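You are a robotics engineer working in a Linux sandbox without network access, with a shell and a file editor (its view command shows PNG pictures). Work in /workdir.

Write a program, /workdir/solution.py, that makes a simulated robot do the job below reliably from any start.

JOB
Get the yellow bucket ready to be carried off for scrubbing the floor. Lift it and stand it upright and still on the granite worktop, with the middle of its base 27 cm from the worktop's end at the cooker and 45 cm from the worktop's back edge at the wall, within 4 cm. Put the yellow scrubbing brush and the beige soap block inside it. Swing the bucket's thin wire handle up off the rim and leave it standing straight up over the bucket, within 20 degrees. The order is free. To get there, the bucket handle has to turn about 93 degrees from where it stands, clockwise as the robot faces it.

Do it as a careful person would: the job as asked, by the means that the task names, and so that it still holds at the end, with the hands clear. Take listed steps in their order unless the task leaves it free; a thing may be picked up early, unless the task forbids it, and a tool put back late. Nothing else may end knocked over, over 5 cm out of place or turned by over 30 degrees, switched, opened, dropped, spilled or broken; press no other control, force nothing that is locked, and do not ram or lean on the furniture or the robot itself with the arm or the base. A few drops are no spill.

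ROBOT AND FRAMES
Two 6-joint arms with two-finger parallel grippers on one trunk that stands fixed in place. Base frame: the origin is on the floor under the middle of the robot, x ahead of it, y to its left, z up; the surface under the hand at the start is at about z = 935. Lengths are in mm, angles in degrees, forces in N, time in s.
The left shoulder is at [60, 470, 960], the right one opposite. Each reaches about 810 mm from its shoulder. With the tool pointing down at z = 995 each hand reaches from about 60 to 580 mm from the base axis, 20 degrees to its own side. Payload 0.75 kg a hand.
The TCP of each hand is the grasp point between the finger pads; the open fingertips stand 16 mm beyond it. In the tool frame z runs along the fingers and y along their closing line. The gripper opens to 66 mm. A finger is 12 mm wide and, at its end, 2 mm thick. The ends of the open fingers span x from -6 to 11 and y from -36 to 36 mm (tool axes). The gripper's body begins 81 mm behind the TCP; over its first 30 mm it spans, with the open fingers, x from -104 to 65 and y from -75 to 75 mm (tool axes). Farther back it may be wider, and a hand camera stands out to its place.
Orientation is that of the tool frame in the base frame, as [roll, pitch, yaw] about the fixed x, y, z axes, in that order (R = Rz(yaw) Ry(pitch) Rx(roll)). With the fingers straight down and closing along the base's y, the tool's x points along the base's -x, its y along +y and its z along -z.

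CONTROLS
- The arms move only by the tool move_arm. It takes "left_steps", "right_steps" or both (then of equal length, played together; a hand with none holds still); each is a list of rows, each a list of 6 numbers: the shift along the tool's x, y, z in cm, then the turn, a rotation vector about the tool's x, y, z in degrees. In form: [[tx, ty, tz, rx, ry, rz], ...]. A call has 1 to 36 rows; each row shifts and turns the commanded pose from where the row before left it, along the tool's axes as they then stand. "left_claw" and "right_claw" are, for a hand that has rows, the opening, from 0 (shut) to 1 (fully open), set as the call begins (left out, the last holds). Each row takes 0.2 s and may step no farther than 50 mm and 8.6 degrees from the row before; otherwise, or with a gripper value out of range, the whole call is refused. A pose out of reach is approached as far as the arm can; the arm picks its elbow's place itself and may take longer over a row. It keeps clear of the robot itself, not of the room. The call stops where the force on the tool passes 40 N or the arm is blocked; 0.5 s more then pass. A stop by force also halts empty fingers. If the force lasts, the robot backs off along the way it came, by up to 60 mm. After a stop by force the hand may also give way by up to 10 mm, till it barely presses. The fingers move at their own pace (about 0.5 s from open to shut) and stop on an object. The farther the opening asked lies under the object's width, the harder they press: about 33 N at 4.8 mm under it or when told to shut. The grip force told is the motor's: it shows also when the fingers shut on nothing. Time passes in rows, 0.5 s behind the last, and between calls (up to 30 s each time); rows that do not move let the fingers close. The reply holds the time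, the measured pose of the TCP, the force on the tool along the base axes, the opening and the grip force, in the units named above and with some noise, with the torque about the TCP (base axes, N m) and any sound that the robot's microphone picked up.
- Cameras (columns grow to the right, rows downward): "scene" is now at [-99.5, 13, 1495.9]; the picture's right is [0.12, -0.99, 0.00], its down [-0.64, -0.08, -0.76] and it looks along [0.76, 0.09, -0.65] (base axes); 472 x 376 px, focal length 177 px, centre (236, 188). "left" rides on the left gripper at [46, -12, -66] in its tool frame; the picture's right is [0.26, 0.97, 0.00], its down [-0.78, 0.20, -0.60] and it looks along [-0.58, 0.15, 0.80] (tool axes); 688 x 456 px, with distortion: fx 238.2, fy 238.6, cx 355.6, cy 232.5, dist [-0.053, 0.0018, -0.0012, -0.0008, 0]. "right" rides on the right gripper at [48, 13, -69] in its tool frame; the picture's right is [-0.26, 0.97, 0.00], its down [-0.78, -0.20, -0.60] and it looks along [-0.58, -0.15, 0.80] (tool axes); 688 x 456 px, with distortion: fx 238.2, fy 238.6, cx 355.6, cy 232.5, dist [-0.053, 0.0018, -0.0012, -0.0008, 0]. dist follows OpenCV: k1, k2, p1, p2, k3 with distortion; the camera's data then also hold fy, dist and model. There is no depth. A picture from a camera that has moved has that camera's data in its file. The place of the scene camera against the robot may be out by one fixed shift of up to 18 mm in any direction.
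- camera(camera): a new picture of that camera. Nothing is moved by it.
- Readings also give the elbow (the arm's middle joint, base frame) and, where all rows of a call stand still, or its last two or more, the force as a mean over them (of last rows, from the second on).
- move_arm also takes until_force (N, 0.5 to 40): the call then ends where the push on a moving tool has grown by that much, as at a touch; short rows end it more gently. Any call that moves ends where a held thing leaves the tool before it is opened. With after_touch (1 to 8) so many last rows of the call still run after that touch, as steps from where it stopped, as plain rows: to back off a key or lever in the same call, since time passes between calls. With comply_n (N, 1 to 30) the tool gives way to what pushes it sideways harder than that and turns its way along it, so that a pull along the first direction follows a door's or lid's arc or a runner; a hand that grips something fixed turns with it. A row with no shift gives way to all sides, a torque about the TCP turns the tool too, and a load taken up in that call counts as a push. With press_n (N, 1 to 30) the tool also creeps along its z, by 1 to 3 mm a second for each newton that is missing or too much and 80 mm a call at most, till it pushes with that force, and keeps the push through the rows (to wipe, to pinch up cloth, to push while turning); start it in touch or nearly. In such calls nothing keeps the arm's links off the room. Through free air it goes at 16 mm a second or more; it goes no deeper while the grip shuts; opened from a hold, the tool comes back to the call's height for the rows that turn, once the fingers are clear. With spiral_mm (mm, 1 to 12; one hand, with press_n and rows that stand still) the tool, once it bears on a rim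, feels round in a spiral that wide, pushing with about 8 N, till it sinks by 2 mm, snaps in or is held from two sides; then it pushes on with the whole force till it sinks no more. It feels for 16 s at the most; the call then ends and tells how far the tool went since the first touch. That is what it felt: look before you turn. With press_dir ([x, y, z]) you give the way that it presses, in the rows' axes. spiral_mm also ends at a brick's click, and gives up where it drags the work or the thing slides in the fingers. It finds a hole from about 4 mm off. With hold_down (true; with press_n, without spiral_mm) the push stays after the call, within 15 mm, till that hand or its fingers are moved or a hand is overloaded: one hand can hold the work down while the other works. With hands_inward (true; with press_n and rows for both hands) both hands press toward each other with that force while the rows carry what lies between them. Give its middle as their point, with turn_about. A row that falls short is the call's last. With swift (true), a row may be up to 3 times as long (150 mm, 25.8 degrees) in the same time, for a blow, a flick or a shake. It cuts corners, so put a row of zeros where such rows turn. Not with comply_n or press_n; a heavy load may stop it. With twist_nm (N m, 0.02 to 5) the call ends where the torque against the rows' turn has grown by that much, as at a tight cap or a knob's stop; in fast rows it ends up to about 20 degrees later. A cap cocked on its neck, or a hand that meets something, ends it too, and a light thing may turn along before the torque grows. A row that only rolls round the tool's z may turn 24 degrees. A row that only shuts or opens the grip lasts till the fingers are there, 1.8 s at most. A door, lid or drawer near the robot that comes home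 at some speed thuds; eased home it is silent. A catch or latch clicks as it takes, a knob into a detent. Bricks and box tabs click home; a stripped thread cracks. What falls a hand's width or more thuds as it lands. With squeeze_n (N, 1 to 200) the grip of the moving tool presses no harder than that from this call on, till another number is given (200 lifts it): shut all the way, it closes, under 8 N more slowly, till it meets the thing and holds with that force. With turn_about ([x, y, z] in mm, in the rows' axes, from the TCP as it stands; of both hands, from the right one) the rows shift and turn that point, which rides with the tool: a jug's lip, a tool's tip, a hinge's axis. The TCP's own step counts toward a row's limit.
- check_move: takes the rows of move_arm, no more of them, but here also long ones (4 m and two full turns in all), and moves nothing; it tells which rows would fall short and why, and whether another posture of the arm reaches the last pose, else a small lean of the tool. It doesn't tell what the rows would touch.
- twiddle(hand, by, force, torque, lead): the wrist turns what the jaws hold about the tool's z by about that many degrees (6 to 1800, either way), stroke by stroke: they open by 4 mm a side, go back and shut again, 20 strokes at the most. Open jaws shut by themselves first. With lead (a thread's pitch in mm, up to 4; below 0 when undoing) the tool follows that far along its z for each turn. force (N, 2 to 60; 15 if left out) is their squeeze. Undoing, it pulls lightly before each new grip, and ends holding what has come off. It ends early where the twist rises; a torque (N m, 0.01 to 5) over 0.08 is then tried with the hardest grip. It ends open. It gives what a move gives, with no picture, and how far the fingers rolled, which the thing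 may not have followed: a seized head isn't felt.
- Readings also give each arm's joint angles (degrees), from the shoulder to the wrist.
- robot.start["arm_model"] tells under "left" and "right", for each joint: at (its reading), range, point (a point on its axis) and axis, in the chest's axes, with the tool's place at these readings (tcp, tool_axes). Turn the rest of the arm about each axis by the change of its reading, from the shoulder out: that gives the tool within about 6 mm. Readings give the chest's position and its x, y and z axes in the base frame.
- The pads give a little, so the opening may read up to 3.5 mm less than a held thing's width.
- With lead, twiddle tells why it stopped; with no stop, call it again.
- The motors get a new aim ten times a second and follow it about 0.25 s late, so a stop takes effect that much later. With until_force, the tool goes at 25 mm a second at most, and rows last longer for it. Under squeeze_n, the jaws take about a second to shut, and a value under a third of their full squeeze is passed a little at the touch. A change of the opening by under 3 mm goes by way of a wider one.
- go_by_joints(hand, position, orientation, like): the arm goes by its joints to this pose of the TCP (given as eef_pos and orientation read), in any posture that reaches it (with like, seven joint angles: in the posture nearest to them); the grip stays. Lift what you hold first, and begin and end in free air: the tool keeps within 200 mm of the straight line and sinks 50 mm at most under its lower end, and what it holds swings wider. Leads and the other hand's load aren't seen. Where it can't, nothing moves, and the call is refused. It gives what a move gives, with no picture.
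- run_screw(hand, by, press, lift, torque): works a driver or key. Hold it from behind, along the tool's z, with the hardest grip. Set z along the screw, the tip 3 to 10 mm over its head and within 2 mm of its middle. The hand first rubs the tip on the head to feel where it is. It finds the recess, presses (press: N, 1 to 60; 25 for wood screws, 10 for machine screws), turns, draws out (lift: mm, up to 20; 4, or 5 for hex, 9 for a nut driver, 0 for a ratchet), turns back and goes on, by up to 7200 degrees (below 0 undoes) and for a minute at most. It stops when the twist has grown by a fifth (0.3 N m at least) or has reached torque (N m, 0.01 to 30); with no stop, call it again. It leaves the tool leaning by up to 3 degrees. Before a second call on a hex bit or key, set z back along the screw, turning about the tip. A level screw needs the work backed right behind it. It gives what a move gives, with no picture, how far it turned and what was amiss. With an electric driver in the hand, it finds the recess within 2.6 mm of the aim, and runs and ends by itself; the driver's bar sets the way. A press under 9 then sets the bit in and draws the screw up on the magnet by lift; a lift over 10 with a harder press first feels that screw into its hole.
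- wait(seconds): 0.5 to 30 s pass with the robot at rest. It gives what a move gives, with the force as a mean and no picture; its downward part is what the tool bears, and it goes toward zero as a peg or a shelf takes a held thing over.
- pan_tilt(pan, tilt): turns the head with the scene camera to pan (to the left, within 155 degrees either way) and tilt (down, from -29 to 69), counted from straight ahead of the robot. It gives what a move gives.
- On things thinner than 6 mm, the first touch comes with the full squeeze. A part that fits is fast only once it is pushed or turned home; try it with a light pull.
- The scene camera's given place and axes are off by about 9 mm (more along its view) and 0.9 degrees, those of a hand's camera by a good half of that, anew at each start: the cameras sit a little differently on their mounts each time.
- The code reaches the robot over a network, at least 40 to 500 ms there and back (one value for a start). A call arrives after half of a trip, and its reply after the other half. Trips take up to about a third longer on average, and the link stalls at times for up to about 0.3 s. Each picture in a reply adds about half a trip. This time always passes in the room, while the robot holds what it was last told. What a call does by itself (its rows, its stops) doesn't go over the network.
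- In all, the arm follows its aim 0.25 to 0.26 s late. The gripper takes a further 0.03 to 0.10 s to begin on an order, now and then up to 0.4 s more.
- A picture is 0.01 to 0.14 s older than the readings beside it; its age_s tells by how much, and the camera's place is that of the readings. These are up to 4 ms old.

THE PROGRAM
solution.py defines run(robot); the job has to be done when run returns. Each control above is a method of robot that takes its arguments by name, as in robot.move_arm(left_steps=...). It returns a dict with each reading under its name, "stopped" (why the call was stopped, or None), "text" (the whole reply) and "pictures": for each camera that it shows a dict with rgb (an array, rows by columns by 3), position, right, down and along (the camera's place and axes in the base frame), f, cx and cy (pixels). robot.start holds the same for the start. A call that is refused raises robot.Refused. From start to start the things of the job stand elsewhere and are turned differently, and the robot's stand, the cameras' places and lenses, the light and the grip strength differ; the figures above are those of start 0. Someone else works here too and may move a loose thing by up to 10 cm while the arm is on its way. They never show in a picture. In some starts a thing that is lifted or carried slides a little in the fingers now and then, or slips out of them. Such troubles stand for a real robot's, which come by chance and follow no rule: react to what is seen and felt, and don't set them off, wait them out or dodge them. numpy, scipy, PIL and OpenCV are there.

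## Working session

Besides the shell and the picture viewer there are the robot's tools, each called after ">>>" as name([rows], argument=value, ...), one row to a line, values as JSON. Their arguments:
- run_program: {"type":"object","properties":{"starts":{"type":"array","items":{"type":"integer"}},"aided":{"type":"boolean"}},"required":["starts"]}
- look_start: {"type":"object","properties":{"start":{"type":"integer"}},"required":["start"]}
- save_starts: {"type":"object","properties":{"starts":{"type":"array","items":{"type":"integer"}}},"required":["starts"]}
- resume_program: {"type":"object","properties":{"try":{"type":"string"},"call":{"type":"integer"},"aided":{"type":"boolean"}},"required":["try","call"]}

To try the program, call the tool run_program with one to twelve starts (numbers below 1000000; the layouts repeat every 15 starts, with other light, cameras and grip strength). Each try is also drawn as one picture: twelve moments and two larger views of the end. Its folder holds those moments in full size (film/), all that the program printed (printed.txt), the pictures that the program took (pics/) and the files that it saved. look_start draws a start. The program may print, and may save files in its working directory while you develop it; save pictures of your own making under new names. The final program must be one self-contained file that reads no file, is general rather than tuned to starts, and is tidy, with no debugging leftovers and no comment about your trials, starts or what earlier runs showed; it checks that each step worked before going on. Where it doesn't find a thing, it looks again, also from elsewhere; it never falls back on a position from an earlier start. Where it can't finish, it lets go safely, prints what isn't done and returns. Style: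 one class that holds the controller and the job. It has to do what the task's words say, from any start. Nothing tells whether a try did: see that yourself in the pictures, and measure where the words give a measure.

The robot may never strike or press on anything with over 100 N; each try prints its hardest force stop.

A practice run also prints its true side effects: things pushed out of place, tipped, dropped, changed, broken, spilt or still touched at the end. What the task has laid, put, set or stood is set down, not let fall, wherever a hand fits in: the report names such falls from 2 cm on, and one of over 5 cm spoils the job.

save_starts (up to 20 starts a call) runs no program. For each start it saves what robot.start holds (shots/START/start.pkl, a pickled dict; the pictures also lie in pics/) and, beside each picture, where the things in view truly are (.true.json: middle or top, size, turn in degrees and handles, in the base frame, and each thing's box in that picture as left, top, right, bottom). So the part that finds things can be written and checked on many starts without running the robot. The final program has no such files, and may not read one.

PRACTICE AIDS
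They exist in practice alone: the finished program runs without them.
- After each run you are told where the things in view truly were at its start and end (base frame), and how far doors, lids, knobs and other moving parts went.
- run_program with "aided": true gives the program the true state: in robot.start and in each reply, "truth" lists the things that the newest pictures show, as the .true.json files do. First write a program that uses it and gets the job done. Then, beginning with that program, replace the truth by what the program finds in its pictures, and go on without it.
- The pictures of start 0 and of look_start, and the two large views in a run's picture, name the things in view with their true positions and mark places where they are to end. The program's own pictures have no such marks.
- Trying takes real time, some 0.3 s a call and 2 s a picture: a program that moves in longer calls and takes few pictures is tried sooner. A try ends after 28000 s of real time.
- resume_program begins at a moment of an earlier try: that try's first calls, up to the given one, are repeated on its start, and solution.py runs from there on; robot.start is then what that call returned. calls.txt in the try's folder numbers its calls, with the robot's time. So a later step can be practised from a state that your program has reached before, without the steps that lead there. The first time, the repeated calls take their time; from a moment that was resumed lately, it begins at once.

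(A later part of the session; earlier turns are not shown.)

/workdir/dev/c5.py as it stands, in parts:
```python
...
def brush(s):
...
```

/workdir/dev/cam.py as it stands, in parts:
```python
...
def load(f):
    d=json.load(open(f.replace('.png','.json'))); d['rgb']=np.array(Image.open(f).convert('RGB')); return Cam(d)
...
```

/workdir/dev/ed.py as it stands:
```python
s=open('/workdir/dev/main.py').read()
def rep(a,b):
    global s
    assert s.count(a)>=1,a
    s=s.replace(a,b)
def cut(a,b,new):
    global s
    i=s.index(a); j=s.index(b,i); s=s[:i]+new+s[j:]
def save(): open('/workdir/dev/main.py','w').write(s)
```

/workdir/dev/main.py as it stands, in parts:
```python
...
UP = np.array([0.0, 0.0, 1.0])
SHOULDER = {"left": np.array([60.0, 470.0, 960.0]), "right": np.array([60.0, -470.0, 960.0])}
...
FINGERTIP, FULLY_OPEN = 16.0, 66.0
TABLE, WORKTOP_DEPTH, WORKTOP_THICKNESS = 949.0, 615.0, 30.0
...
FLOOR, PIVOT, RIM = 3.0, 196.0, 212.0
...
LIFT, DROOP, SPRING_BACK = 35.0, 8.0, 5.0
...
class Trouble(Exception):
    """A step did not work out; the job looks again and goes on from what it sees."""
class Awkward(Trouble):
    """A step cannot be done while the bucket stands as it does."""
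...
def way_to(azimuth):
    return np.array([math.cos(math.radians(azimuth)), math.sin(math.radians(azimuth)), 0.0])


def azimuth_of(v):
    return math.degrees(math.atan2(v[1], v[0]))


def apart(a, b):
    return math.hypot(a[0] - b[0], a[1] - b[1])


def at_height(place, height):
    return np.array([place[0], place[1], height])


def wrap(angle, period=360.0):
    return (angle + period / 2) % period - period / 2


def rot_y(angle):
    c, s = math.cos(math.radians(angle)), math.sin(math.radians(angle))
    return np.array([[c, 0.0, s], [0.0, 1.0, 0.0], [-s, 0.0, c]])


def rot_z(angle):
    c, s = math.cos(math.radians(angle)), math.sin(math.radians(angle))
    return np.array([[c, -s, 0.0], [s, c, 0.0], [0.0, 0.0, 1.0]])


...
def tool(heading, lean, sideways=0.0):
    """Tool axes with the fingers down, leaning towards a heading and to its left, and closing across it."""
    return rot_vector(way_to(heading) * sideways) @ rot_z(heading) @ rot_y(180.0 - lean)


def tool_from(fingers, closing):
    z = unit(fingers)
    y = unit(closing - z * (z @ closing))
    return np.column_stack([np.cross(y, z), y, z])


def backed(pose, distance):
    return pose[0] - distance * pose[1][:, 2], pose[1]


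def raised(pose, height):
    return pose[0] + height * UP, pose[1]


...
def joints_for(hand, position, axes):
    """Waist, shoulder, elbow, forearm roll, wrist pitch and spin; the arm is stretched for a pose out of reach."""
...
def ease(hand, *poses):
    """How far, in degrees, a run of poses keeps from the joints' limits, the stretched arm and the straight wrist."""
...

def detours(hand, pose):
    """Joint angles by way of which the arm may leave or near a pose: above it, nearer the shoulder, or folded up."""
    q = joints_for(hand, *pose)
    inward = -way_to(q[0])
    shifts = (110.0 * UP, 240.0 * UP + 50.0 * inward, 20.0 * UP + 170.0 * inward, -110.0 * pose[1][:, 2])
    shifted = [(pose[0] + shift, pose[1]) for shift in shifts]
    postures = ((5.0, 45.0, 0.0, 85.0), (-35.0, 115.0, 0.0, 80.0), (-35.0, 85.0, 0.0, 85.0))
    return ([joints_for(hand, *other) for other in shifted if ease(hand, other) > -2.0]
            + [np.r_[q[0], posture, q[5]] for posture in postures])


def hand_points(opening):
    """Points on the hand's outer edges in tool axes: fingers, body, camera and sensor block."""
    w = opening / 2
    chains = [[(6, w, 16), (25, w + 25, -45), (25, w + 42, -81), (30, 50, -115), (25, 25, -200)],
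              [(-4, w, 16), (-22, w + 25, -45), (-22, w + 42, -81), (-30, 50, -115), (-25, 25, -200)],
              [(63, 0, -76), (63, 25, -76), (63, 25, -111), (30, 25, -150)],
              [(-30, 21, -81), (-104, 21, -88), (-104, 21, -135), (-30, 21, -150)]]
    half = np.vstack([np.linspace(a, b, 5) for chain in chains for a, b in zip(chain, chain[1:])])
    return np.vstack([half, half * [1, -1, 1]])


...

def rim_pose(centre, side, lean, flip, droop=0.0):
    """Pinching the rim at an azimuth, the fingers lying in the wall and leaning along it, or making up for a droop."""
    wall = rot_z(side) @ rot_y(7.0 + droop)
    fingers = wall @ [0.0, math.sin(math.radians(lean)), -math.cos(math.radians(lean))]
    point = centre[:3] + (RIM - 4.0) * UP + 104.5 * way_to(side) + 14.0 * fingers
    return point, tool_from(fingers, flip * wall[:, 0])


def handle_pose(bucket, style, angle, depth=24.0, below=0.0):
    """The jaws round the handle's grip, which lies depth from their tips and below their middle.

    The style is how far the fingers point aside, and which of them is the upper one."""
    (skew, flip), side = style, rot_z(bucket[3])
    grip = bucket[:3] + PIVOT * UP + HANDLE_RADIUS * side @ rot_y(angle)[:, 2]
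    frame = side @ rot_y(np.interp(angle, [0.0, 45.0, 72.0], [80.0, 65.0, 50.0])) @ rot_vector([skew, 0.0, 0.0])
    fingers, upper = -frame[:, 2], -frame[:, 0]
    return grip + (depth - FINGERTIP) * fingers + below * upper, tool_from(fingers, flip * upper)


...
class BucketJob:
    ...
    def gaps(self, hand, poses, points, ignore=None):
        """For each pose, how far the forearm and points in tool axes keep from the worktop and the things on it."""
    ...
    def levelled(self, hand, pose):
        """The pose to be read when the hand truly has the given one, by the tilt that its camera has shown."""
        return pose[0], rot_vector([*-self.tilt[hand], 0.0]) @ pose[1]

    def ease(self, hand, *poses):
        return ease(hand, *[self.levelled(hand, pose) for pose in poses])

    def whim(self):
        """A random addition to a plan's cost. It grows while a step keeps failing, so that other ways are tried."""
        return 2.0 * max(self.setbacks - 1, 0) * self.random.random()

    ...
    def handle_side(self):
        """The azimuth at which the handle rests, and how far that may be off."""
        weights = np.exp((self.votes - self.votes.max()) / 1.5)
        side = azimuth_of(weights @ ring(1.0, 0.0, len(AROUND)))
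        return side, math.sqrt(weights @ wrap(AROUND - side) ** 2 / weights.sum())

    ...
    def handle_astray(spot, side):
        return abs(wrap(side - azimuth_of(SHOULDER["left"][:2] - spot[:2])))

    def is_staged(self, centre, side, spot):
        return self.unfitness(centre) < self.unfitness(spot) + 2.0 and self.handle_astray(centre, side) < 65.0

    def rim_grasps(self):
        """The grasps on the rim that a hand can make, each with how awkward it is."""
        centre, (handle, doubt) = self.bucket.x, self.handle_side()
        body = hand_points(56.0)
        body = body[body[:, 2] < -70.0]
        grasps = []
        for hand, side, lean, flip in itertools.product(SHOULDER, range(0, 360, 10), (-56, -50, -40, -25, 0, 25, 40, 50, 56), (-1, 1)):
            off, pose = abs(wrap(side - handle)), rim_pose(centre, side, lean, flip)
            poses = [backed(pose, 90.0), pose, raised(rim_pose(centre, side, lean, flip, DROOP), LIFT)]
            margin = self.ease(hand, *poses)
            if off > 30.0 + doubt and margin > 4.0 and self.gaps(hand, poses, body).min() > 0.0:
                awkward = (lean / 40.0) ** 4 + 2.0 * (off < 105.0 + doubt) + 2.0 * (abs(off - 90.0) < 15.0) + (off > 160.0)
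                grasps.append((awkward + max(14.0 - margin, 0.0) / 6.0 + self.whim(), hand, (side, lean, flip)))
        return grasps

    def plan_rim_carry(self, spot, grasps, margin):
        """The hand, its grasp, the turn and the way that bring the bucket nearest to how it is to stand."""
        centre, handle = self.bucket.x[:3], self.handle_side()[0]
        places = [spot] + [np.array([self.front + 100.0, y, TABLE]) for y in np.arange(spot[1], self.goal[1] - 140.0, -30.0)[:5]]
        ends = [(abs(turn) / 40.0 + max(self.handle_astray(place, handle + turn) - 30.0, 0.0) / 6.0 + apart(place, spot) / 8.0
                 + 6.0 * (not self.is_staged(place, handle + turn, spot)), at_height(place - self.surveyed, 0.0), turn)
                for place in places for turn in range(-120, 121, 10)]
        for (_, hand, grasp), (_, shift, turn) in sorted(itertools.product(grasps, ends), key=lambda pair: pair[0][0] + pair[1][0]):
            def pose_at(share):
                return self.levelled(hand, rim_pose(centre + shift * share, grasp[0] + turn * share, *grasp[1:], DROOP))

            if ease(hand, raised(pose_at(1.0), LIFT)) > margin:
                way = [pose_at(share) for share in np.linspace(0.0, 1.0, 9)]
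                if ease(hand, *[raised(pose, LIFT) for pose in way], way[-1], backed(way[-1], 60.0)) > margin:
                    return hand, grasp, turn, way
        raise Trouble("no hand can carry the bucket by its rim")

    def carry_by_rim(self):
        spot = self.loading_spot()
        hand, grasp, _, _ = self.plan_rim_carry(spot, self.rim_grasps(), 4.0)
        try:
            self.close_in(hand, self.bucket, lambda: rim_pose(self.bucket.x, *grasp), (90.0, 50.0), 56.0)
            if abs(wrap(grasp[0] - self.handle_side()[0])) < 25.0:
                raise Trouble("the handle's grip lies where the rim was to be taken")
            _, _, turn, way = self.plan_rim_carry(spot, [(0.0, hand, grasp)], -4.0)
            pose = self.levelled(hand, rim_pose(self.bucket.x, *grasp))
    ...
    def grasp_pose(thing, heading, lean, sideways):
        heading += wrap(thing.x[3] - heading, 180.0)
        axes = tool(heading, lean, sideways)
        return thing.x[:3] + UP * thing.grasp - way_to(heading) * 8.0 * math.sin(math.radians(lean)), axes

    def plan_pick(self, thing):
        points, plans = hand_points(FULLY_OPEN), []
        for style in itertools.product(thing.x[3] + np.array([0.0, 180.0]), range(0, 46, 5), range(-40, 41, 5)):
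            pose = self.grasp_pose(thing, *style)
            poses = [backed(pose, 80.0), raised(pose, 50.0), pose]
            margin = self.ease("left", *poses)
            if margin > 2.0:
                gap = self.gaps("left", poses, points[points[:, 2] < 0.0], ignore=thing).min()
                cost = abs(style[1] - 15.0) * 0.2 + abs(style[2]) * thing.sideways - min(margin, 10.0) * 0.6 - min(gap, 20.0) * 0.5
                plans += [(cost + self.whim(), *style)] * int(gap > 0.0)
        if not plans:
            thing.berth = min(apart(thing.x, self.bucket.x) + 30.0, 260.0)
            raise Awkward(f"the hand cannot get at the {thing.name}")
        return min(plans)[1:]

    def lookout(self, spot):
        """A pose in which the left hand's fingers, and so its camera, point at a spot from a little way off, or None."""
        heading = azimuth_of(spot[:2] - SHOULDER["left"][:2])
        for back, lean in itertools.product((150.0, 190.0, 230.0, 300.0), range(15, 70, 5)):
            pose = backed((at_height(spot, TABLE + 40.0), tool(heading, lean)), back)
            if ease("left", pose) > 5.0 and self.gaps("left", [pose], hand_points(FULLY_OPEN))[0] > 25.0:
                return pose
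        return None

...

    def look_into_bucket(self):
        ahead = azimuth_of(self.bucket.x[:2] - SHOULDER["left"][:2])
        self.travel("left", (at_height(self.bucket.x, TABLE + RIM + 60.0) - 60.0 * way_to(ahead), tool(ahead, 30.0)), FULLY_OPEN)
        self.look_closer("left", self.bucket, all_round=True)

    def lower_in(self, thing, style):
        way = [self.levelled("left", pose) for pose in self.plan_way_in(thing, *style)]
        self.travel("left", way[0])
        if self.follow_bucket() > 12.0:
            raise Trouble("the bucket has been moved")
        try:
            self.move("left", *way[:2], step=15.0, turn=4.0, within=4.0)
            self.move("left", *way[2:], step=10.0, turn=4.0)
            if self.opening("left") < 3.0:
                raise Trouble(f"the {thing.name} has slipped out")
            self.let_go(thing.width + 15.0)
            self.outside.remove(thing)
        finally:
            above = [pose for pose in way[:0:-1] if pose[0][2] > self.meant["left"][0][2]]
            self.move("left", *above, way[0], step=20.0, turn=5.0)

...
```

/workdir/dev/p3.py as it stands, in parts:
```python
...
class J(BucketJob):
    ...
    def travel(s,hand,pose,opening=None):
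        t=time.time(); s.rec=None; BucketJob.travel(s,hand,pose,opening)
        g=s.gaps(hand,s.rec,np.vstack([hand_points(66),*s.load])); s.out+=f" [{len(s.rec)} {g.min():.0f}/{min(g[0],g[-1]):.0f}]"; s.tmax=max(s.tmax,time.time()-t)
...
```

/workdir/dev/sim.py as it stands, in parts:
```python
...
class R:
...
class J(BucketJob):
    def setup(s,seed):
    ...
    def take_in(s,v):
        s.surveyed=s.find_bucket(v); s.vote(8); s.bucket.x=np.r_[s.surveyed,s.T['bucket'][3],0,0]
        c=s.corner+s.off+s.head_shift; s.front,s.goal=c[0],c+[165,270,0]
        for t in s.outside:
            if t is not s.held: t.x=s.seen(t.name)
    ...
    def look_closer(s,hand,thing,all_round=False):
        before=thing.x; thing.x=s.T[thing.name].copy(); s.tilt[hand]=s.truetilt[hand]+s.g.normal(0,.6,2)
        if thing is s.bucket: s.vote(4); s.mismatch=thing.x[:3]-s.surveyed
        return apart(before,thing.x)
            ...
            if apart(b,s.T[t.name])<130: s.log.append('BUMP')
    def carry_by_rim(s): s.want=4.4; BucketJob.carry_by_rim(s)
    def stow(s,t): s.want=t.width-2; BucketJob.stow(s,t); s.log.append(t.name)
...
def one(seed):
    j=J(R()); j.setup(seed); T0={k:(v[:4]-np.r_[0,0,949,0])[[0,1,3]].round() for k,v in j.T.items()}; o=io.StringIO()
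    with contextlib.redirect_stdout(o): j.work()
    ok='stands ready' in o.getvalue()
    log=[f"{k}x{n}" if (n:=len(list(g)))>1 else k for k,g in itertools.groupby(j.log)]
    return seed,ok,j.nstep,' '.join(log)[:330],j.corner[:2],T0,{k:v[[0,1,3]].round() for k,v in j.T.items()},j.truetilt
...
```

```bash
cd /workdir/dev && python - <<'E'
import json,glob
for s in range(15):
    f=glob.glob(f'/workdir/shots/{s}/**/*scene*.true.json',recursive=True)
    d=json.load(open(f[0]))
    T={t['name']:t for t in d}
    print(s,[ (n[:6],T[n]['centre'][:2],T[n]['yaw']) for n in ('bucket','soap block','scrubbing brush') if n in T], T['bucket handle']['now'] if 'bucket handle' in T else None)
E
cat p3.py
```

```text
exec(open('dv2.py').read())
import time
class F2:
    def __init__(s,i): s.start=pickle.load(open(f'../shots/{i}/start.pkl','rb'))
    def camera(s,camera): return s.start
class J(BucketJob):
    def play(s,hand,aims,opening=None,**k): s.told[hand]=aims[-1]
    def settle(s,*a): pass
    def pose(s,hand): return s.meant[hand] if hasattr(s,"meant") else BucketJob.pose(s,hand)
    def travel(s,hand,pose,opening=None):
        t=time.time(); s.rec=None; BucketJob.travel(s,hand,pose,opening)
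        g=s.gaps(hand,s.rec,np.vstack([hand_points(66),*s.load])); s.out+=f" [{len(s.rec)} {g.min():.0f}/{min(g[0],g[-1]):.0f}]"; s.tmax=max(s.tmax,time.time()-t)
    def move(s,hand,*way,**k): s.rec=[s.meant[hand],*way]; BucketJob.move(s,hand,*way,**k)
    def look_closer(s,*a,**k): return 0
    def follow_bucket(s): return 0
    def seek(s,thing): s.travel('left',s.lookout(thing.x[:2]))
    def pinch(s,hand,force=0): return s.w
    def opening(s,hand): return s.w
    def fit_grip(s): return s.bucket.x
for i in map(int,sys.argv[1:]) if sys.argv[1:] else range(15):
    j=J(F2(i)); j.w=66; j.tmax=0; j.look('scene'); j.survey(); spot=j.loading_spot(); j.out=f"{i}"
    try:
        for k in range(4):
            hand,g,turn,way=j.plan_rim_carry(spot,j.rim_grasps(),4.0); H=j.handle_side()[0]; j.out+=f" {hand[0]}"
            j.travel(hand,backed(rim_pose(j.bucket.x,*g),90))
            place=j.bucket.x[:3]+way[-1][0]-rim_pose(j.bucket.x,g[0]+turn,*g[1:],DROOP)[0]
            j.votes=-(wrap(AROUND-H-turn)/6)**2; j.bucket.x[:3]=place; j.surveyed=place; j.bucket.x[3]=H+turn
            j.meant[hand]=way[-1]; j.back_off(hand,70,20); j.go_home()
            if j.is_staged(j.bucket.x,j.bucket.x[3],spot): break
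        for th in list(j.outside):
            if th.x is None: j.out+=' UNSEEN'; j.outside.remove(th); continue
            j.w=th.width-2; j.out+=' '+th.name; j.stow(th); j.go_home()
        j.w=15; j.out+=f' finish {j.plan_swing()}'
        def fb(): j.surveyed=j.goal.copy(); j.bucket.x[:3]=j.goal
        st=j.plan_swing(); j.hook_handle(st); j.stand_handle(st); j.follow_bucket=fb; ph=j.plan_haul(j.meant['left']); j.out+=f" {ph[0]:.0f},{ph[1]:.0f}"; j.haul(); j.back_off('left',80); j.go_home()
    except Trouble as t: j.out+=f' TROUBLE {t}'
    print(j.out,f'{j.tmax:.1f}s')Traceback (most recent call last):
  File "<stdin>", line 5, in <module>
TypeError: string indices must be integers, not 'str'
```

```bash
cd /workdir/dev && python - <<'E'
import json,glob
for s in range(15):
    f=glob.glob(f'/workdir/shots/{s}/**/*scene*.true.json',recursive=True)
    d=json.load(open(f[0]))
    d=d if isinstance(d,list) else d.get('things',d)
    T={t['name']:t for t in d}
    print(s,[ (n[:6],T[n]['centre'][:2],T[n]['yaw']) for n in ('bucket','soap block','scrubbing brush') if n in T], T['bucket handle']['now'] if 'bucket handle' in T else None)
E
```

```text
0 [('bucket', [470.0, -140.0], 180.0), ('soap b', [439.0, 344.0], -25.0), ('scrubb', [575.0, 287.0], 91.0)] 93.0
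1 [('bucket', [543.0, -84.0], -90.0), ('soap b', [385.0, 255.0], -176.0), ('scrubb', [543.0, 310.0], -1.0)] 93.0
2 [('bucket', [523.0, -45.0], -74.0), ('soap b', [386.0, 355.0], 180.0), ('scrubb', [579.0, 289.0], -34.0)] 93.0
3 [('bucket', [479.0, -122.0], 91.0), ('soap b', [373.0, 265.0], -164.0), ('scrubb', [527.0, 330.0], -162.0)] None
4 [('bucket', [503.0, -98.0], 80.0), ('soap b', [483.0, 268.0], -42.0), ('scrubb', [652.0, 336.0], 25.0)] None
5 [('bucket', [487.0, -47.0], 7.0), ('soap b', [406.0, 262.0], 145.0), ('scrubb', [548.0, 410.0], 62.0)] 93.0
6 [('bucket', [502.0, -136.0], 80.0), ('soap b', [419.0, 319.0], -143.0), ('scrubb', [571.0, 310.0], -116.0)] 93.0
7 [('bucket', [381.0, -35.0], 76.0), ('soap b', [314.0, 333.0], -60.0), ('scrubb', [505.0, 462.0], 56.0)] None
8 [('bucket', [490.0, -62.0], 75.0), ('soap b', [429.0, 298.0], 18.0), ('scrubb', [631.0, 372.0], -77.0)] None
9 [('bucket', [464.0, -80.0], -8.0), ('soap b', [441.0, 295.0], -79.0), ('scrubb', [660.0, 317.0], -172.0)] 93.0
10 [('bucket', [479.0, -55.0], -160.0), ('soap b', [371.0, 259.0], -159.0), ('scrubb', [607.0, 391.0], -151.0)] 93.0
11 [('bucket', [510.0, -76.0], -89.0), ('soap b', [523.0, 306.0], -146.0), ('scrubb', [528.0, 191.0], 164.0)] 93.0
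12 [('bucket', [476.0, -78.0], 8.0), ('soap b', [331.0, 386.0], -42.0), ('scrubb', [520.0, 409.0], 161.0)] 93.0
13 [('bucket', [479.0, -114.0], -171.0), ('soap b', [335.0, 333.0], -179.0), ('scrubb', [491.0, 363.0], 79.0)] 93.0
14 [('bucket', [480.0, -69.0], 90.0), ('soap b', [392.0, 309.0], 84.0), ('scrubb', [530.0, 324.0], 20.0)] None
```

```bash
cd /workdir/dev && export OMP_NUM_THREADS=1 && python - <<'E'
exec(open('ed.py').read())
cut('def rim_pose(','def handle_pose','''def rim_pose(centre, side, lean, flip, cant, droop=0.0):
    """Pinching the rim at an azimuth, the fingers leaning along the wall and canted out of it, more so for a droop."""
    wall = rot_z(side) @ rot_y(7.0 + cant + droop)
    fingers = wall @ [0.0, math.sin(math.radians(lean)), -math.cos(math.radians(lean))]
    point = centre[:3] + (RIM - 4.0) * UP + 104.5 * way_to(side) + 14.0 * fingers
    return point, tool_from(fingers, flip * wall[:, 0])


''')
cut('    def rim_grasps(','    def carry_by_rim','''    def rim_grasps(self):
        """The grasps on the rim that a hand can make, each with how awkward it is.

        A canted grasp reaches farther, but tilts the bucket at first, and so is the last resort."""
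        centre, (handle, doubt) = self.bucket.x, self.handle_side()
        body = hand_points(56.0)
        body = body[body[:, 2] < -70.0]
        leans, grasps = (-56, -50, -40, -25, 0, 25, 40, 50, 56), []
        for hand, *grasp in itertools.product(SHOULDER, range(0, 360, 10), leans, (-1, 1), (0, 10, 20)):
            (side, lean, _, cant), pose = grasp, rim_pose(centre, *grasp)
            poses = [backed(pose, 90.0), pose, raised(rim_pose(centre, *grasp, DROOP), LIFT)]
            off, margin = abs(wrap(side - handle)), self.ease(hand, *poses)
            if off > 30.0 + doubt and margin > 4.0 and self.gaps(hand, poses, body).min() > 0.0:
                at_handle = 2.0 * (off < 105.0 + doubt) + 2.0 * (abs(off - 90.0) < 15.0) + (off > 160.0)
                awkward = (lean / 40.0) ** 4 + 4.0 * cant + at_handle + max(14.0 - margin, 0.0) / 6.0
                grasps.append((awkward + self.whim(), hand, grasp))
        return grasps

    def plan_rim_carry(self, spot, grasps, margin):
        """The hand, its grasp, the turn and the way that bring the bucket nearest to how it is to stand."""
        centre, handle = self.bucket.x[:3], self.handle_side()[0]
        halts = [np.array([self.front + 100.0, y, TABLE]) for y in np.arange(spot[1], self.goal[1] - 140.0, -30.0)]
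        ends = []
        for place, turn in itertools.product([spot] + halts[:5], range(-120, 121, 10)):
            astray = max(self.handle_astray(place, handle + turn) - 30.0, 0.0)
            unready = not self.is_staged(place, handle + turn, spot)
            cost = abs(turn) / 40.0 + astray / 6.0 + apart(place, spot) / 8.0 + 6.0 * unready
            ends.append((cost, at_height(place - self.surveyed, 0.0), turn))
        pairs = sorted(itertools.product(grasps, ends), key=lambda pair: pair[0][0] + pair[1][0])
        for (_, hand, grasp), (_, shift, turn) in pairs:
            def pose_at(share):
                side, lean, flip, cant = grasp
                pose = rim_pose(centre + shift * share, side + turn * share, lean, flip, cant * (1.0 - share), DROOP)
                return self.levelled(hand, pose)

            if ease(hand, raised(pose_at(1.0), LIFT)) > margin:
                way = [pose_at(share) for share in np.linspace(0.0, 1.0, 9)]
                if ease(hand, *[raised(pose, LIFT) for pose in way], way[-1], backed(way[-1], 60.0)) > margin:
                    return hand, grasp, turn, way
        raise Trouble("no hand can carry the bucket by its rim")

''')
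cut('    def look_into_bucket','    def lower_in','''    def look_into_bucket(self):
        ahead = azimuth_of(self.bucket.x[:2] - SHOULDER["left"][:2])
        over = at_height(self.bucket.x, TABLE + RIM + 60.0)
        poses = [(over - 2.0 * lean * way_to(ahead), tool(ahead, lean)) for lean in (30.0, 38.0, 46.0)]
        self.travel("left", max(poses, key=lambda pose: min(ease("left", pose), 2.0)), FULLY_OPEN)
        self.look_closer("left", self.bucket, all_round=True)

''')
save()
E
sed -i 's/rim_pose(j.bucket.x,g\[0\]+turn,\*g\[1:\],DROOP)/rim_pose(j.bucket.x,g[0]+turn,*g[1:3],0,DROOP)/' p3.py
time python sim.py s 13 28 59 20 29
```

```text
ok 5 of 5 steps [(4, 1), (5, 1), (6, 3)]
13 True 5 Lx2 soap brush haul 
      [ 335. -170.] bucket[ 500.  100. -196.] soap[380. 414.  41.] brush[525. 449. 175.] [ 1.3 -1.1]
28 True 6 R L soap MOVED brush <the brush has been moved> brush haul 
      [ 335. -170.] bucket[ 500.  100. -198.] soap[375. 340. 135.] brush[627. 326. 103.] [ 3. -1.]
59 True 6 MOVED bucket <the bucket has been moved> R L soap brush haul 
      [ 335. -220.] bucket[500.  50. 104.] soap[ 403.  269. -178.] brush[661. 258. 156.] [3.  1.7]
20 True 4 R soap brush haul 
      [ 335. -270.] bucket[500.   0. 125.] soap[ 450.  209. -144.] brush[663. 311. -18.] [-0.2  0.4]
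29 True 6 R L soap brush MOVED bucket <the bucket has been moved> haul 
      [ 335. -270.] bucket[500.  -0.  85.] soap[391. 202. -38.] brush[578. 194. -94.] [-1.1 -2.6]
real	0m8.621s
user	0m15.011s
sys	0m0.112s
```

```bash
cd /workdir/dev && export OMP_NUM_THREADS=1 && time python sim.py 0 260
```

```text
ok 259 of 260 steps [(4, 58), (5, 105), (6, 78), (7, 16), (8, 2), (24, 1)]
246 False 24 R MOVED soap <the soap has been moved> L <the left hand has no clear way there>x3 soap AWK_pick L AWK_pick L AWK_pick L AWK_pick L AWK_pick L AWK_pick L AWK_pick L AWK_pick L AWK_pick L AWK_pick L AWK_pick L AWK_pick L AWK_pick L AWK_pick L AWK_pick L AWK_pick L AWK_pick L 
      [ 335. -270.] bucket[435.  85. 109.] soap[571. 268. 123.] brush[ 661.  213. -118.] [-5.5 -2.8]
real	6m12.278s
user	12m18.778s
sys	0m0.185s
```

```bash
cd /workdir/dev && export OMP_NUM_THREADS=1 && cat > s2.py <<'E'
import sys; sys.argv=sys.argv[:1]
exec(open('sim.py').read())
j=J(R()); j.setup(246); j.T['bucket']=np.array([435,85,949,109,0,0.]); j.T['brush']=np.array([661,213,949,-118,0,0.]); j.outside=[j.brush]; j.take_in(None); j.tilt['left']=np.array([-5.5,-2.8])
t=j.brush; points=hand_points(66); out=[]
for style in itertools.product(t.x[3] + np.array([0.0, 180.0]), range(-20, 61, 5), range(-55, 56, 5)):
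    pose=j.grasp_pose(t,*style); poses=[backed(pose,80.0),raised(pose,50.0),pose]
    out.append((j.ease('left',*poses),j.gaps("left", poses, points[points[:, 2] < 0.0], ignore=t).min(),style,joints_for('left',*j.levelled('left',poses[0])),joints_for('left',*j.levelled('left',poses[1]))))
for o in sorted(out,key=lambda o:-o[0])[:12]: print(f"{o[0]:.1f} {o[1]:.1f}",o[2:])
# reach map
for tilt in ([0,0],[-5,-3],[5,3],[-5,3],[5,-3]):
  j.tilt['left']=np.array(tilt,float)
  print(tilt)
  for x,y in ((660,317),(700,317),(730,317),(760,317),(730,250),(730,400),(660,220)):
    r=''
    for yaw in range(0,180,15):
        j.brush.x=np.array([x,y,949,yaw,0,0.])
        try: j.plan_pick(t); r+='.'
        except Awkward: r+='X'
    print('  ',x,y,r)
E
python s2.py
```

```text
23.4 4.2 ((np.float64(62.0), 10, -55), array([ -27.7,   18.7,   77.1,   20.8,   35.4, -104.1]), array([-26.2,  33.9,  51.5,  15.3,  44.9, -96.9]))
23.4 -29.3 ((np.float64(-118.0), -10, 55), array([-27.7,  18.7,  77.1,  20.8,  35.4,  75.9]), array([-26.2,  33.9,  51.5,  15.3,  44.9,  83.1]))
23.0 -47.5 ((np.float64(-118.0), -15, 55), array([-30.7,  19.7,  76.4,  32.2,  38.2,  64.8]), array([-28.1,  34.6,  51. ,  24.2,  46.3,  75.6]))
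23.0 -9.7 ((np.float64(62.0), 15, -55), array([ -30.7,   19.7,   76.4,   32.2,   38.2, -115.2]), array([ -28.1,   34.6,   51. ,   24.2,   46.3, -104.4]))
22.5 -4.3 ((np.float64(-118.0), 0, 55), array([-21.3,  18.6,  76.4,  -5.1,  35.2, 101.3]), array([-22.2,  34.1,  50.5,  -3.2,  45.5,  98.8]))
22.5 36.0 ((np.float64(62.0), 0, -55), array([-21.3,  18.6,  76.4,  -5.1,  35.2, -78.7]), array([-22.2,  34.1,  50.5,  -3.2,  45.5, -81.2]))
22.3 19.6 ((np.float64(62.0), 5, -55), array([-24.5,  18.3,  77.1,   7.9,  34.3, -91.5]), array([-24.2,  33.8,  51.3,   6. ,  44.6, -89. ]))
22.3 -17.3 ((np.float64(-118.0), -5, 55), array([-24.5,  18.3,  77.1,   7.9,  34.3,  88.5]), array([-24.2,  33.8,  51.3,   6. ,  44.6,  91. ]))
21.8 -60.0 ((np.float64(-118.0), -20, 55), array([-33.6,  21.4,  74.9,  41.4,  42.3,  55.9]), array([-30. ,  35.8,  49.8,  32.3,  48.7,  69. ]))
21.8 -21.5 ((np.float64(62.0), 20, -55), array([ -33.6,   21.4,   74.9,   41.4,   42.3, -124.1]), array([ -30. ,   35.8,   49.8,   32.3,   48.7, -111. ]))
20.9 11.0 ((np.float64(-118.0), 5, 55), array([-18.2,  19.5,  74.9, -16.9,  37.8, 112.8]), array([-20.2,  34.9,  48.9, -11.9,  47.6, 106. ]))
20.9 46.4 ((np.float64(62.0), -5, -55), array([-18.2,  19.5,  74.9, -16.9,  37.8, -67.2]), array([-20.2,  34.9,  48.9, -11.9,  47.6, -74. ]))
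[0, 0]
   660 317 ............
   700 317 ............
   730 317 ....XXX.....
   760 317 X..XXXXX...X
   730 250 ...XXXX....X
   730 400 .....XX.....
   660 220 ............
[-5, -3]
   660 317 ............
   700 317 .....XX.....
   730 317 ....XXXX....
   760 317 XXXXXXXXXXXX
   730 250 ..XXXXXX..XX
   730 400 .....XXX....
   660 220 ....XX......
[5, 3]
   660 317 ............
   700 317 ............
   730 317 .....XX.....
   760 317 ...XXXXX...X
   730 250 ....XXX.....
   730 400 ............
   660 220 ............
[-5, 3]
   660 317 ............
   700 317 ............
   730 317 ....XXX.....
   760 317 ...XXXXX...X
   730 250 ...XXXX....X
   730 400 ......X.....
   660 220 ............
[5, -3]
   660 317 ............
   700 317 .....X......
   730 317 ....XXX.....
   760 317 X..XXXXXX.XX
   730 250 ...XXXXX...X
   730 400 .....XX.....
   660 220 ............
```

```bash
cd /workdir/dev && export OMP_NUM_THREADS=1 && python - <<'E'
exec(open('ed.py').read())
cut('    def plan_pick(','    def lookout','''    def plan_pick(self, thing):
        """The heading, the lean and the sideways lean with which the hand best gets at a thing."""
        points, plans = hand_points(FULLY_OPEN), []
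        for style in itertools.product(thing.x[3] + np.array([0.0, 180.0]), range(0, 51, 5), range(-55, 56, 5)):
            pose, lean, sideways = self.grasp_pose(thing, *style), style[1], abs(style[2])
            poses = [backed(pose, 80.0), raised(pose, 50.0), pose]
            margin = self.ease("left", *poses)
            if margin > 2.0:
                gap = self.gaps("left", poses, points[points[:, 2] < 0.0], ignore=thing).min()
                extreme = max(lean - 45.0, 0.0) + max(sideways - 40.0, 0.0)
                awkward = 0.2 * abs(lean - 15.0) + thing.sideways * sideways + 3.0 * extreme + self.whim()
                plans += [(awkward - 0.6 * min(margin, 10.0) - 0.5 * min(gap, 20.0), *style)] * int(gap > 0.0)
        if not plans:
            thing.berth = min(apart(thing.x, self.bucket.x) + 30.0, 260.0)
            raise Awkward(f"the hand cannot get at the {thing.name}")
        return min(plans)[1:]

''')
save()
E
python s2.py | tail -40; python sim.py s 246; python p3.py
```

```text
[0, 0]
   660 317 ............
   700 317 ............
   730 317 ............
   760 317 .....X......
   730 250 ............
   730 400 ............
   660 220 ............
[-5, -3]
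   660 317 ............
   700 317 ............
   730 317 ............
   760 317 ....XXX....X
   730 250 .....X......
   730 400 ............
   660 220 ............
[5, 3]
   660 317 ............
   700 317 ............
   730 317 ............
   760 317 ............
   730 250 ............
   730 400 ............
   660 220 ............
[-5, 3]
   660 317 ............
   700 317 ............
   730 317 ............
   760 317 ............
   730 250 ............
   730 400 ............
   660 220 ............
[5, -3]
   660 317 ............
   700 317 ............
   730 317 ............
   760 317 .....XX....X
   730 250 ............
   730 400 ............
   660 220 ............
ok 1 of 1 steps [(19, 1)]
246 True 19 R MOVED soap <the soap has been moved> L <the left hand has no clear way there>x4 soap <the left hand has no clear way there>x9 brush haul 
      [ 335. -270.] bucket[500.  -0. 154.] soap[571. 268. 123.] brush[ 661.  213. -118.] [-5.5 -2.8]
0 r [30 28/28] [26 29/29] soap [20 43/43] [19 43/43] [7 49/49] [27 35/35] [23 57/57] brush [20 43/43] [17 36/36] [15 36/36] [21 26/26] [19 62/119] finish (0, -1) [12 49/65] 20,0 [19 -36/-36] 0.1s
1 r [20 34/34] [28 33/33] soap [23 43/43] [17 43/43] [11 19/19] [35 19/19] [25 48/48] brush [23 43/43] [19 43/43] [6 52/52] [21 35/35] [21 65/122] finish (0, 1) [32 40/65] 22,0 [30 -36/-36] 0.1s
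2 l [23 28/28] [26 29/29] soap [22 43/43] [18 43/43] [8 45/45] [27 35/35] [21 51/51] brush [22 43/43] [24 32/32] [27 21/22] [21 20/24] [19 54/119] finish (10, 1) [42 63/63] 21,-18 [36 -36/-36] 0.1s
3 r [26 34/34] [19 33/33] l [20 34/34] [29 33/33] soap [21 43/43] [18 43/43] [12 22/22] [35 19/19] [19 40/59] brush [21 43/43] [19 43/43] [9 45/45] [18 35/35] [19 66/122] finish (0, -1) [11 51/65] 15,0 [15 -36/-36] 0.1s
4 r [23 34/34] [21 33/33] l [21 34/34] [29 33/33] soap [21 43/43] [17 29/29] [11 29/29] [39 24/24] [19 38/57] brush [21 43/43] [21 43/43] [8 28/28] [25 35/35] [19 63/119] finish (0, -1) [10 53/65] 16,0 [15 -36/-36] 0.1s
5 l [28 34/34] [16 33/33] l [31 34/34] [16 33/33] soap [22 43/43] [17 43/43] [7 26/26] [36 19/19] [20 37/57] brush [22 43/43] [19 39/43] [14 52/52] [22 35/35] [20 62/125] finish (0, 1) [30 40/65] 22,0 [28 -36/-36] 0.1s
6 r [24 34/34] [27 33/33] soap [25 43/43] [20 43/43] [23 27/27] [38 35/35] [20 37/54] brush [25 43/43] [18 43/43] [16 46/46] [22 35/35] [20 59/112] finish (-10, -1) [14 52/63] 14,18 [15 -36/-36] 0.1s
7 l [24 34/34] [34 33/33] soap [24 43/43] [19 43/43] [25 28/28] [35 35/35] [23 51/51] brush [24 43/43] [25 43/43] [12 52/52] [28 35/35] [20 59/119] finish (0, -1) [12 51/65] 21,0 [21 -36/-36] 0.1s
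8 r [25 34/34] [25 33/33] l [21 34/34] [31 33/33] soap [21 43/43] [18 43/43] [35 33/33] [51 28/28] [23 57/57] brush [21 43/43] [18 36/43] [14 42/42] [24 35/35] [19 61/125] finish (0, -1) [11 49/65] 20,0 [15 -36/-36] 0.1s
9 r [26 28/28] [23 29/29] l [30 34/34] [18 33/33] soap [20 43/43] [17 43/43] [14 38/44] [33 26/26] [22 51/51] brush [20 43/43] [21 43/43] [8 41/41] [21 35/35] [19 56/107] finish (0, 1) [28 42/65] 20,0 [28 -36/-36] 0.1s
10 r [29 34/34] [33 20/20] soap [23 43/43] [17 43/43] [29 33/33] [36 26/26] [21 39/57] brush [23 43/43] [20 43/43] [9 49/49] [28 35/35] [21 66/121] finish (0, -1) [14 52/65] 19,0 [19 -36/-36] 0.1s
11 r [19 34/34] [26 33/33] soap [23 43/43] [19 43/43] [22 44/44] [30 29/29] [21 41/61] brush [23 43/43] [25 30/30] [21 30/30] [18 23/23] [20 65/114] finish (0, 1) [32 41/65] 22,0 [31 -36/-36] 0.1s
12 l [25 28/28] [24 29/29] l [31 34/34] [21 33/33] soap [25 43/43] [20 43/43] [7 49/49] [30 35/35] [23 51/51] brush [25 43/43] [22 38/43] [4 52/52] [26 35/35] [20 58/119] finish (0, 1) [33 37/65] 22,0 [29 -36/-36] 0.1s
13 r [29 28/28] [28 29/29] soap [25 43/43] [18 43/43] [8 49/49] [28 35/35] [23 51/51] brush [25 43/43] [23 43/43] [17 52/52] [21 35/35] [20 56/119] finish (0, -1) [11 47/65] 16,0 [19 -36/-36] 0.1s
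14 r [27 34/34] [25 33/33] l [18 38/43] [30 40/40] soap [22 43/43] [17 43/43] [15 14/14] [27 -0/-0] [19 38/57] brush [22 43/43] [19 43/43] [10 21/21] [36 31/34] [19 60/121] finish (0, -1) [11 48/65] 25,0 [22 -36/-36] 0.1s
```

```bash
cd /workdir/dev && export OMP_NUM_THREADS=1 && cat > s3.py <<'E'
import sys,traceback; a=sys.argv[1:]; sys.argv=sys.argv[:1]
exec(open('sim.py').read())
_t=J.travel
def tr(s,hand,pose,opening=None):
    try: _t(s,hand,pose,opening)
    except Trouble as t:
        pts=np.vstack([hand_points(66),*s.load])
        print(t,traceback.extract_stack()[-2].name,s.held and s.held.name,'from',joints_for(hand,*s.meant[hand]),s.meant[hand][0],'to',joints_for(hand,*pose),pose[0],s.gaps(hand,[s.meant[hand],pose],pts),s.bucket.x,file=sys.stderr); raise
J.travel=tr
print(one(int(a[0]))[:4])
E
python s3.py 246
```

```text
(246, True, 19, 'R MOVED soap <the soap has been moved> L <the left hand has no clear way there>x4 soap <the left hand has no clear way there>x9 brush haul')the left hand has no clear way there lower_in soap from [-19.9  36.5  42.4  -4.2  93.4  37. ] [ 569.8  269.5 1026. ] to [-44.2  17.3  37.4   2.   91.3   0.6] [ 425.3  124.2 1236.5] [18.  36.9] [434.9 115.1 949.  109.    0.    0. ]
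the left hand has no clear way there lower_in soap from [-20.   37.7  40.2  -4.   95.3  36.8] [ 569.8  269.5 1026. ] to [-44.3  17.   37.6   2.2  92.1   0.6] [ 422.4  126.9 1236.5] [18.  37.1] [434.9 115.1 949.  109.    0.    0. ]
the left hand has no clear way there lower_in soap from [-19.8  35.9  43.5  -4.7  92.5  37.1] [ 569.8  269.5 1026. ] to [-44.2  18.3  36.    1.9  91.4   0.5] [ 428.2  121.4 1236.5] [18.4 36.8] [434.9 115.1 949.  109.    0.    0. ]
the left hand has no clear way there lower_in soap from [-19.3  36.5  42.4  -5.9  93.5  37.2] [ 569.8  269.5 1026. ] to [-43.6  17.9  36.7   0.3  90.8   0.1] [ 428.2  121.4 1236.5] [20.  37.2] [434.9 115.1 949.  109.    0.    0. ]
the left hand has no clear way there lower_in brush from [-23.1  37.9  39.2  -0.4  62.5 -83.4] [ 660.6  212.7 1075. ] to [-40.8  11.1  37.7 -14.   86.9 -12.4] [ 390.5  121.5 1302.3] [22.6 37.6] [434.9 115.1 949.  109.    0.    0. ]
the left hand has no clear way there lower_in brush from [-23.2  38.6  37.7  -0.1  63.8 -83.5] [ 660.6  212.7 1075. ] to [-38.9  10.6  37.3 -18.1  91.3 -12.5] [ 379.8  132.7 1301.3] [22.5 37.1] [434.9 115.1 949.  109.    0.    0. ]
the left hand has no clear way there lower_in brush from [-23.1  37.5  39.9  -0.3  61.8 -83.4] [ 660.6  212.7 1075. ] to [-40.1  12.5  36.2 -15.9  86.3 -13.2] [ 396.3  116.  1302.3] [22.5 36.8] [434.9 115.1 949.  109.    0.    0. ]
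the left hand has no clear way there lower_in brush from [-22.8  38.1  38.8  -1.4  62.8 -83.4] [ 660.6  212.7 1075. ] to [-40.4  12.4  36.3 -15.1  86.1 -12.7] [ 396.3  116.  1302.3] [23.4 37. ] [434.9 115.1 949.  109.    0.    0. ]
the left hand has no clear way there lower_in brush from [-23.1  38.5  37.8  -0.5  63.8 -83.5] [ 660.6  212.7 1075. ] to [-39.3  11.   36.4 -17.   91.9 -12.3] [ 379.8  132.7 1301.3] [22.8 37.5] [434.9 115.1 949.  109.    0.    0. ]
the left hand has no clear way there lower_in brush from [-22.8  38.6  37.6  -1.3  64.  -83.5] [ 660.6  212.7 1075. ] to [-39.5  10.9  36.5 -16.7  91.8 -12.1] [ 379.8  132.7 1301.3] [23.4 37.6] [434.9 115.1 949.  109.    0.    0. ]
the left hand has no clear way there lower_in brush from [-23.4  40.   34.6   0.6  66.5 -83.5] [ 660.6  212.7 1075. ] to [-40.4  12.3  36.5 -15.1  86.  -12.7] [ 396.3  116.  1302.3] [22.3 37. ] [434.9 115.1 949.  109.    0.    0. ]
the left hand has no clear way there lower_in brush from [-23.1  38.4  38.   -0.3  63.6 -83.5] [ 660.6  212.7 1075. ] to [-38.9  10.7  37.  -18.1  91.5 -12.6] [ 379.8  132.7 1301.3] [22.6 37.2] [434.9 115.1 949.  109.    0.    0. ]
the left hand has no clear way there lower_in brush from [-23.1  38.2  38.5  -0.2  63.2 -83.4] [ 660.6  212.7 1075. ] to [-40.6  11.3  37.9 -14.5  85.8 -12.3] [ 393.4  118.8 1302.3] [22.6 37.2] [434.9 115.1 949.  109.    0.    0. ]
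```

```bash
cd /workdir/dev && export OMP_NUM_THREADS=1 && python - <<'E'
exec(open('ed.py').read())
cut('def detours(','def hand_points','''def detours(hand, pose):
    """Joint angles by way of which the arm may leave or near a pose: above it, nearer, folded up or swung aside."""
    q = joints_for(hand, *pose)
    inward = -way_to(q[0])
    shifts = (110.0 * UP, 240.0 * UP + 50.0 * inward, 20.0 * UP + 170.0 * inward, -110.0 * pose[1][:, 2])
    shifted = [(pose[0] + shift, pose[1]) for shift in shifts]
    postures = ((5.0, 45.0, 0.0, 85.0), (-35.0, 115.0, 0.0, 80.0), (-35.0, 85.0, 0.0, 85.0))
    outward = math.copysign(14.0, SHOULDER[hand][1])
    return ([joints_for(hand, *other) for other in shifted if ease(hand, other) > -2.0]
            + [np.r_[q[0], posture, q[5]] for posture in postures] + [q + [outward, -16.0, 0.0, 0.0, 0.0, 0.0]])


''')
save()
E
python s3.py 246; python p3.py
```

```text
(246, True, 6, 'R MOVED soap <the soap has been moved> L soap brush haul')
0 r [26 28/28] [26 29/29] soap [20 43/43] [19 43/43] [7 49/49] [26 35/35] [23 57/57] brush [20 43/43] [17 36/36] [15 36/36] [21 26/26] [19 62/119] finish (0, -1) [12 49/65] 20,0 [19 -36/-36] 0.1s
1 r [20 34/34] [28 33/33] soap [22 43/43] [17 43/43] [11 19/19] [35 19/19] [24 48/48] brush [22 43/43] [15 43/43] [6 52/52] [16 35/35] [21 65/122] finish (0, 1) [32 40/65] 22,0 [25 -36/-36] 0.1s
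2 l [23 28/28] [26 29/29] soap [18 43/43] [18 43/43] [8 45/45] [27 35/35] [21 51/51] brush [18 43/43] [24 32/32] [27 21/22] [22 24/24] [19 54/119] finish (10, 1) [33 48/63] 21,-18 [26 -36/-36] 0.1s
3 r [24 34/34] [19 33/33] l [19 34/34] [27 33/33] soap [21 43/43] [18 43/43] [12 22/22] [35 19/19] [19 40/59] brush [21 43/43] [14 43/43] [9 45/45] [18 35/35] [19 66/122] finish (0, -1) [11 51/65] 15,0 [15 -36/-36] 0.1s
4 r [22 34/34] [21 33/33] l [17 34/34] [26 33/33] soap [21 43/43] [15 29/29] [14 29/29] [25 24/24] [19 38/57] brush [21 43/43] [18 43/43] [8 28/28] [21 35/35] [19 63/119] finish (0, -1) [10 53/65] 16,0 [15 -36/-36] 0.1s
5 l [25 34/34] [16 33/33] l [26 34/34] [16 33/33] soap [21 43/43] [17 43/43] [7 26/26] [29 19/19] [20 37/57] brush [21 43/43] [17 43/43] [14 52/52] [19 35/35] [20 62/125] finish (0, 1) [30 40/65] 22,0 [24 -36/-36] 0.1s
6 r [23 34/34] [25 33/33] soap [20 43/43] [16 43/43] [18 27/27] [30 35/35] [20 37/54] brush [20 43/43] [18 43/43] [16 46/46] [22 35/35] [20 59/112] finish (-10, -1) [14 52/63] 14,18 [15 -36/-36] 0.1s
7 l [21 34/34] [29 33/33] soap [20 43/43] [19 43/43] [25 28/28] [35 35/35] [23 51/51] brush [20 43/43] [21 43/43] [12 52/52] [19 35/35] [20 59/119] finish (0, -1) [12 51/65] 21,0 [21 -36/-36] 0.1s
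8 r [23 34/34] [25 33/33] l [17 34/34] [27 33/33] soap [20 43/43] [18 43/43] [29 33/33] [34 28/28] [23 57/57] brush [20 43/43] [18 36/43] [14 42/42] [20 35/35] [19 61/125] finish (0, -1) [11 49/65] 20,0 [15 -36/-36] 0.1s
9 r [22 28/28] [23 29/29] l [26 34/34] [18 33/33] soap [20 43/43] [17 43/43] [14 38/44] [25 26/26] [22 51/51] brush [20 43/43] [19 43/43] [8 41/41] [19 35/35] [19 56/107] finish (0, 1) [28 42/65] 20,0 [23 -36/-36] 0.1s
10 r [24 34/34] [29 20/20] soap [21 43/43] [17 43/43] [27 33/33] [32 26/26] [21 39/57] brush [21 43/43] [20 43/43] [9 49/49] [20 35/35] [21 66/121] finish (0, -1) [14 52/65] 19,0 [19 -36/-36] 0.1s
11 r [19 34/34] [26 33/33] soap [22 43/43] [15 43/43] [22 44/44] [31 29/29] [21 41/61] brush [22 43/43] [24 30/30] [21 30/30] [19 23/23] [20 65/114] finish (0, 1) [32 41/65] 22,0 [27 -36/-36] 0.1s
12 l [25 28/28] [19 29/29] l [26 34/34] [21 33/33] soap [20 43/43] [20 43/43] [7 49/49] [30 35/35] [23 51/51] brush [20 43/43] [18 43/43] [4 52/52] [18 35/35] [20 58/119] finish (0, 1) [33 37/65] 22,0 [25 -36/-36] 0.1s
13 r [24 28/28] [28 29/29] soap [20 43/43] [18 43/43] [8 49/49] [28 35/35] [23 51/51] brush [20 43/43] [15 43/43] [17 52/52] [21 35/35] [20 56/119] finish (0, -1) [11 47/65] 16,0 [19 -36/-36] 0.1s
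14 r [24 34/34] [23 33/33] l [18 38/43] [26 40/40] soap [19 43/43] [17 43/43] [15 14/14] [27 -0/-0] [19 38/57] brush [19 43/43] [14 43/43] [10 21/21] [23 34/34] [19 60/121] finish (0, -1) [11 48/65] 25,0 [21 -36/-36] 0.1s
```

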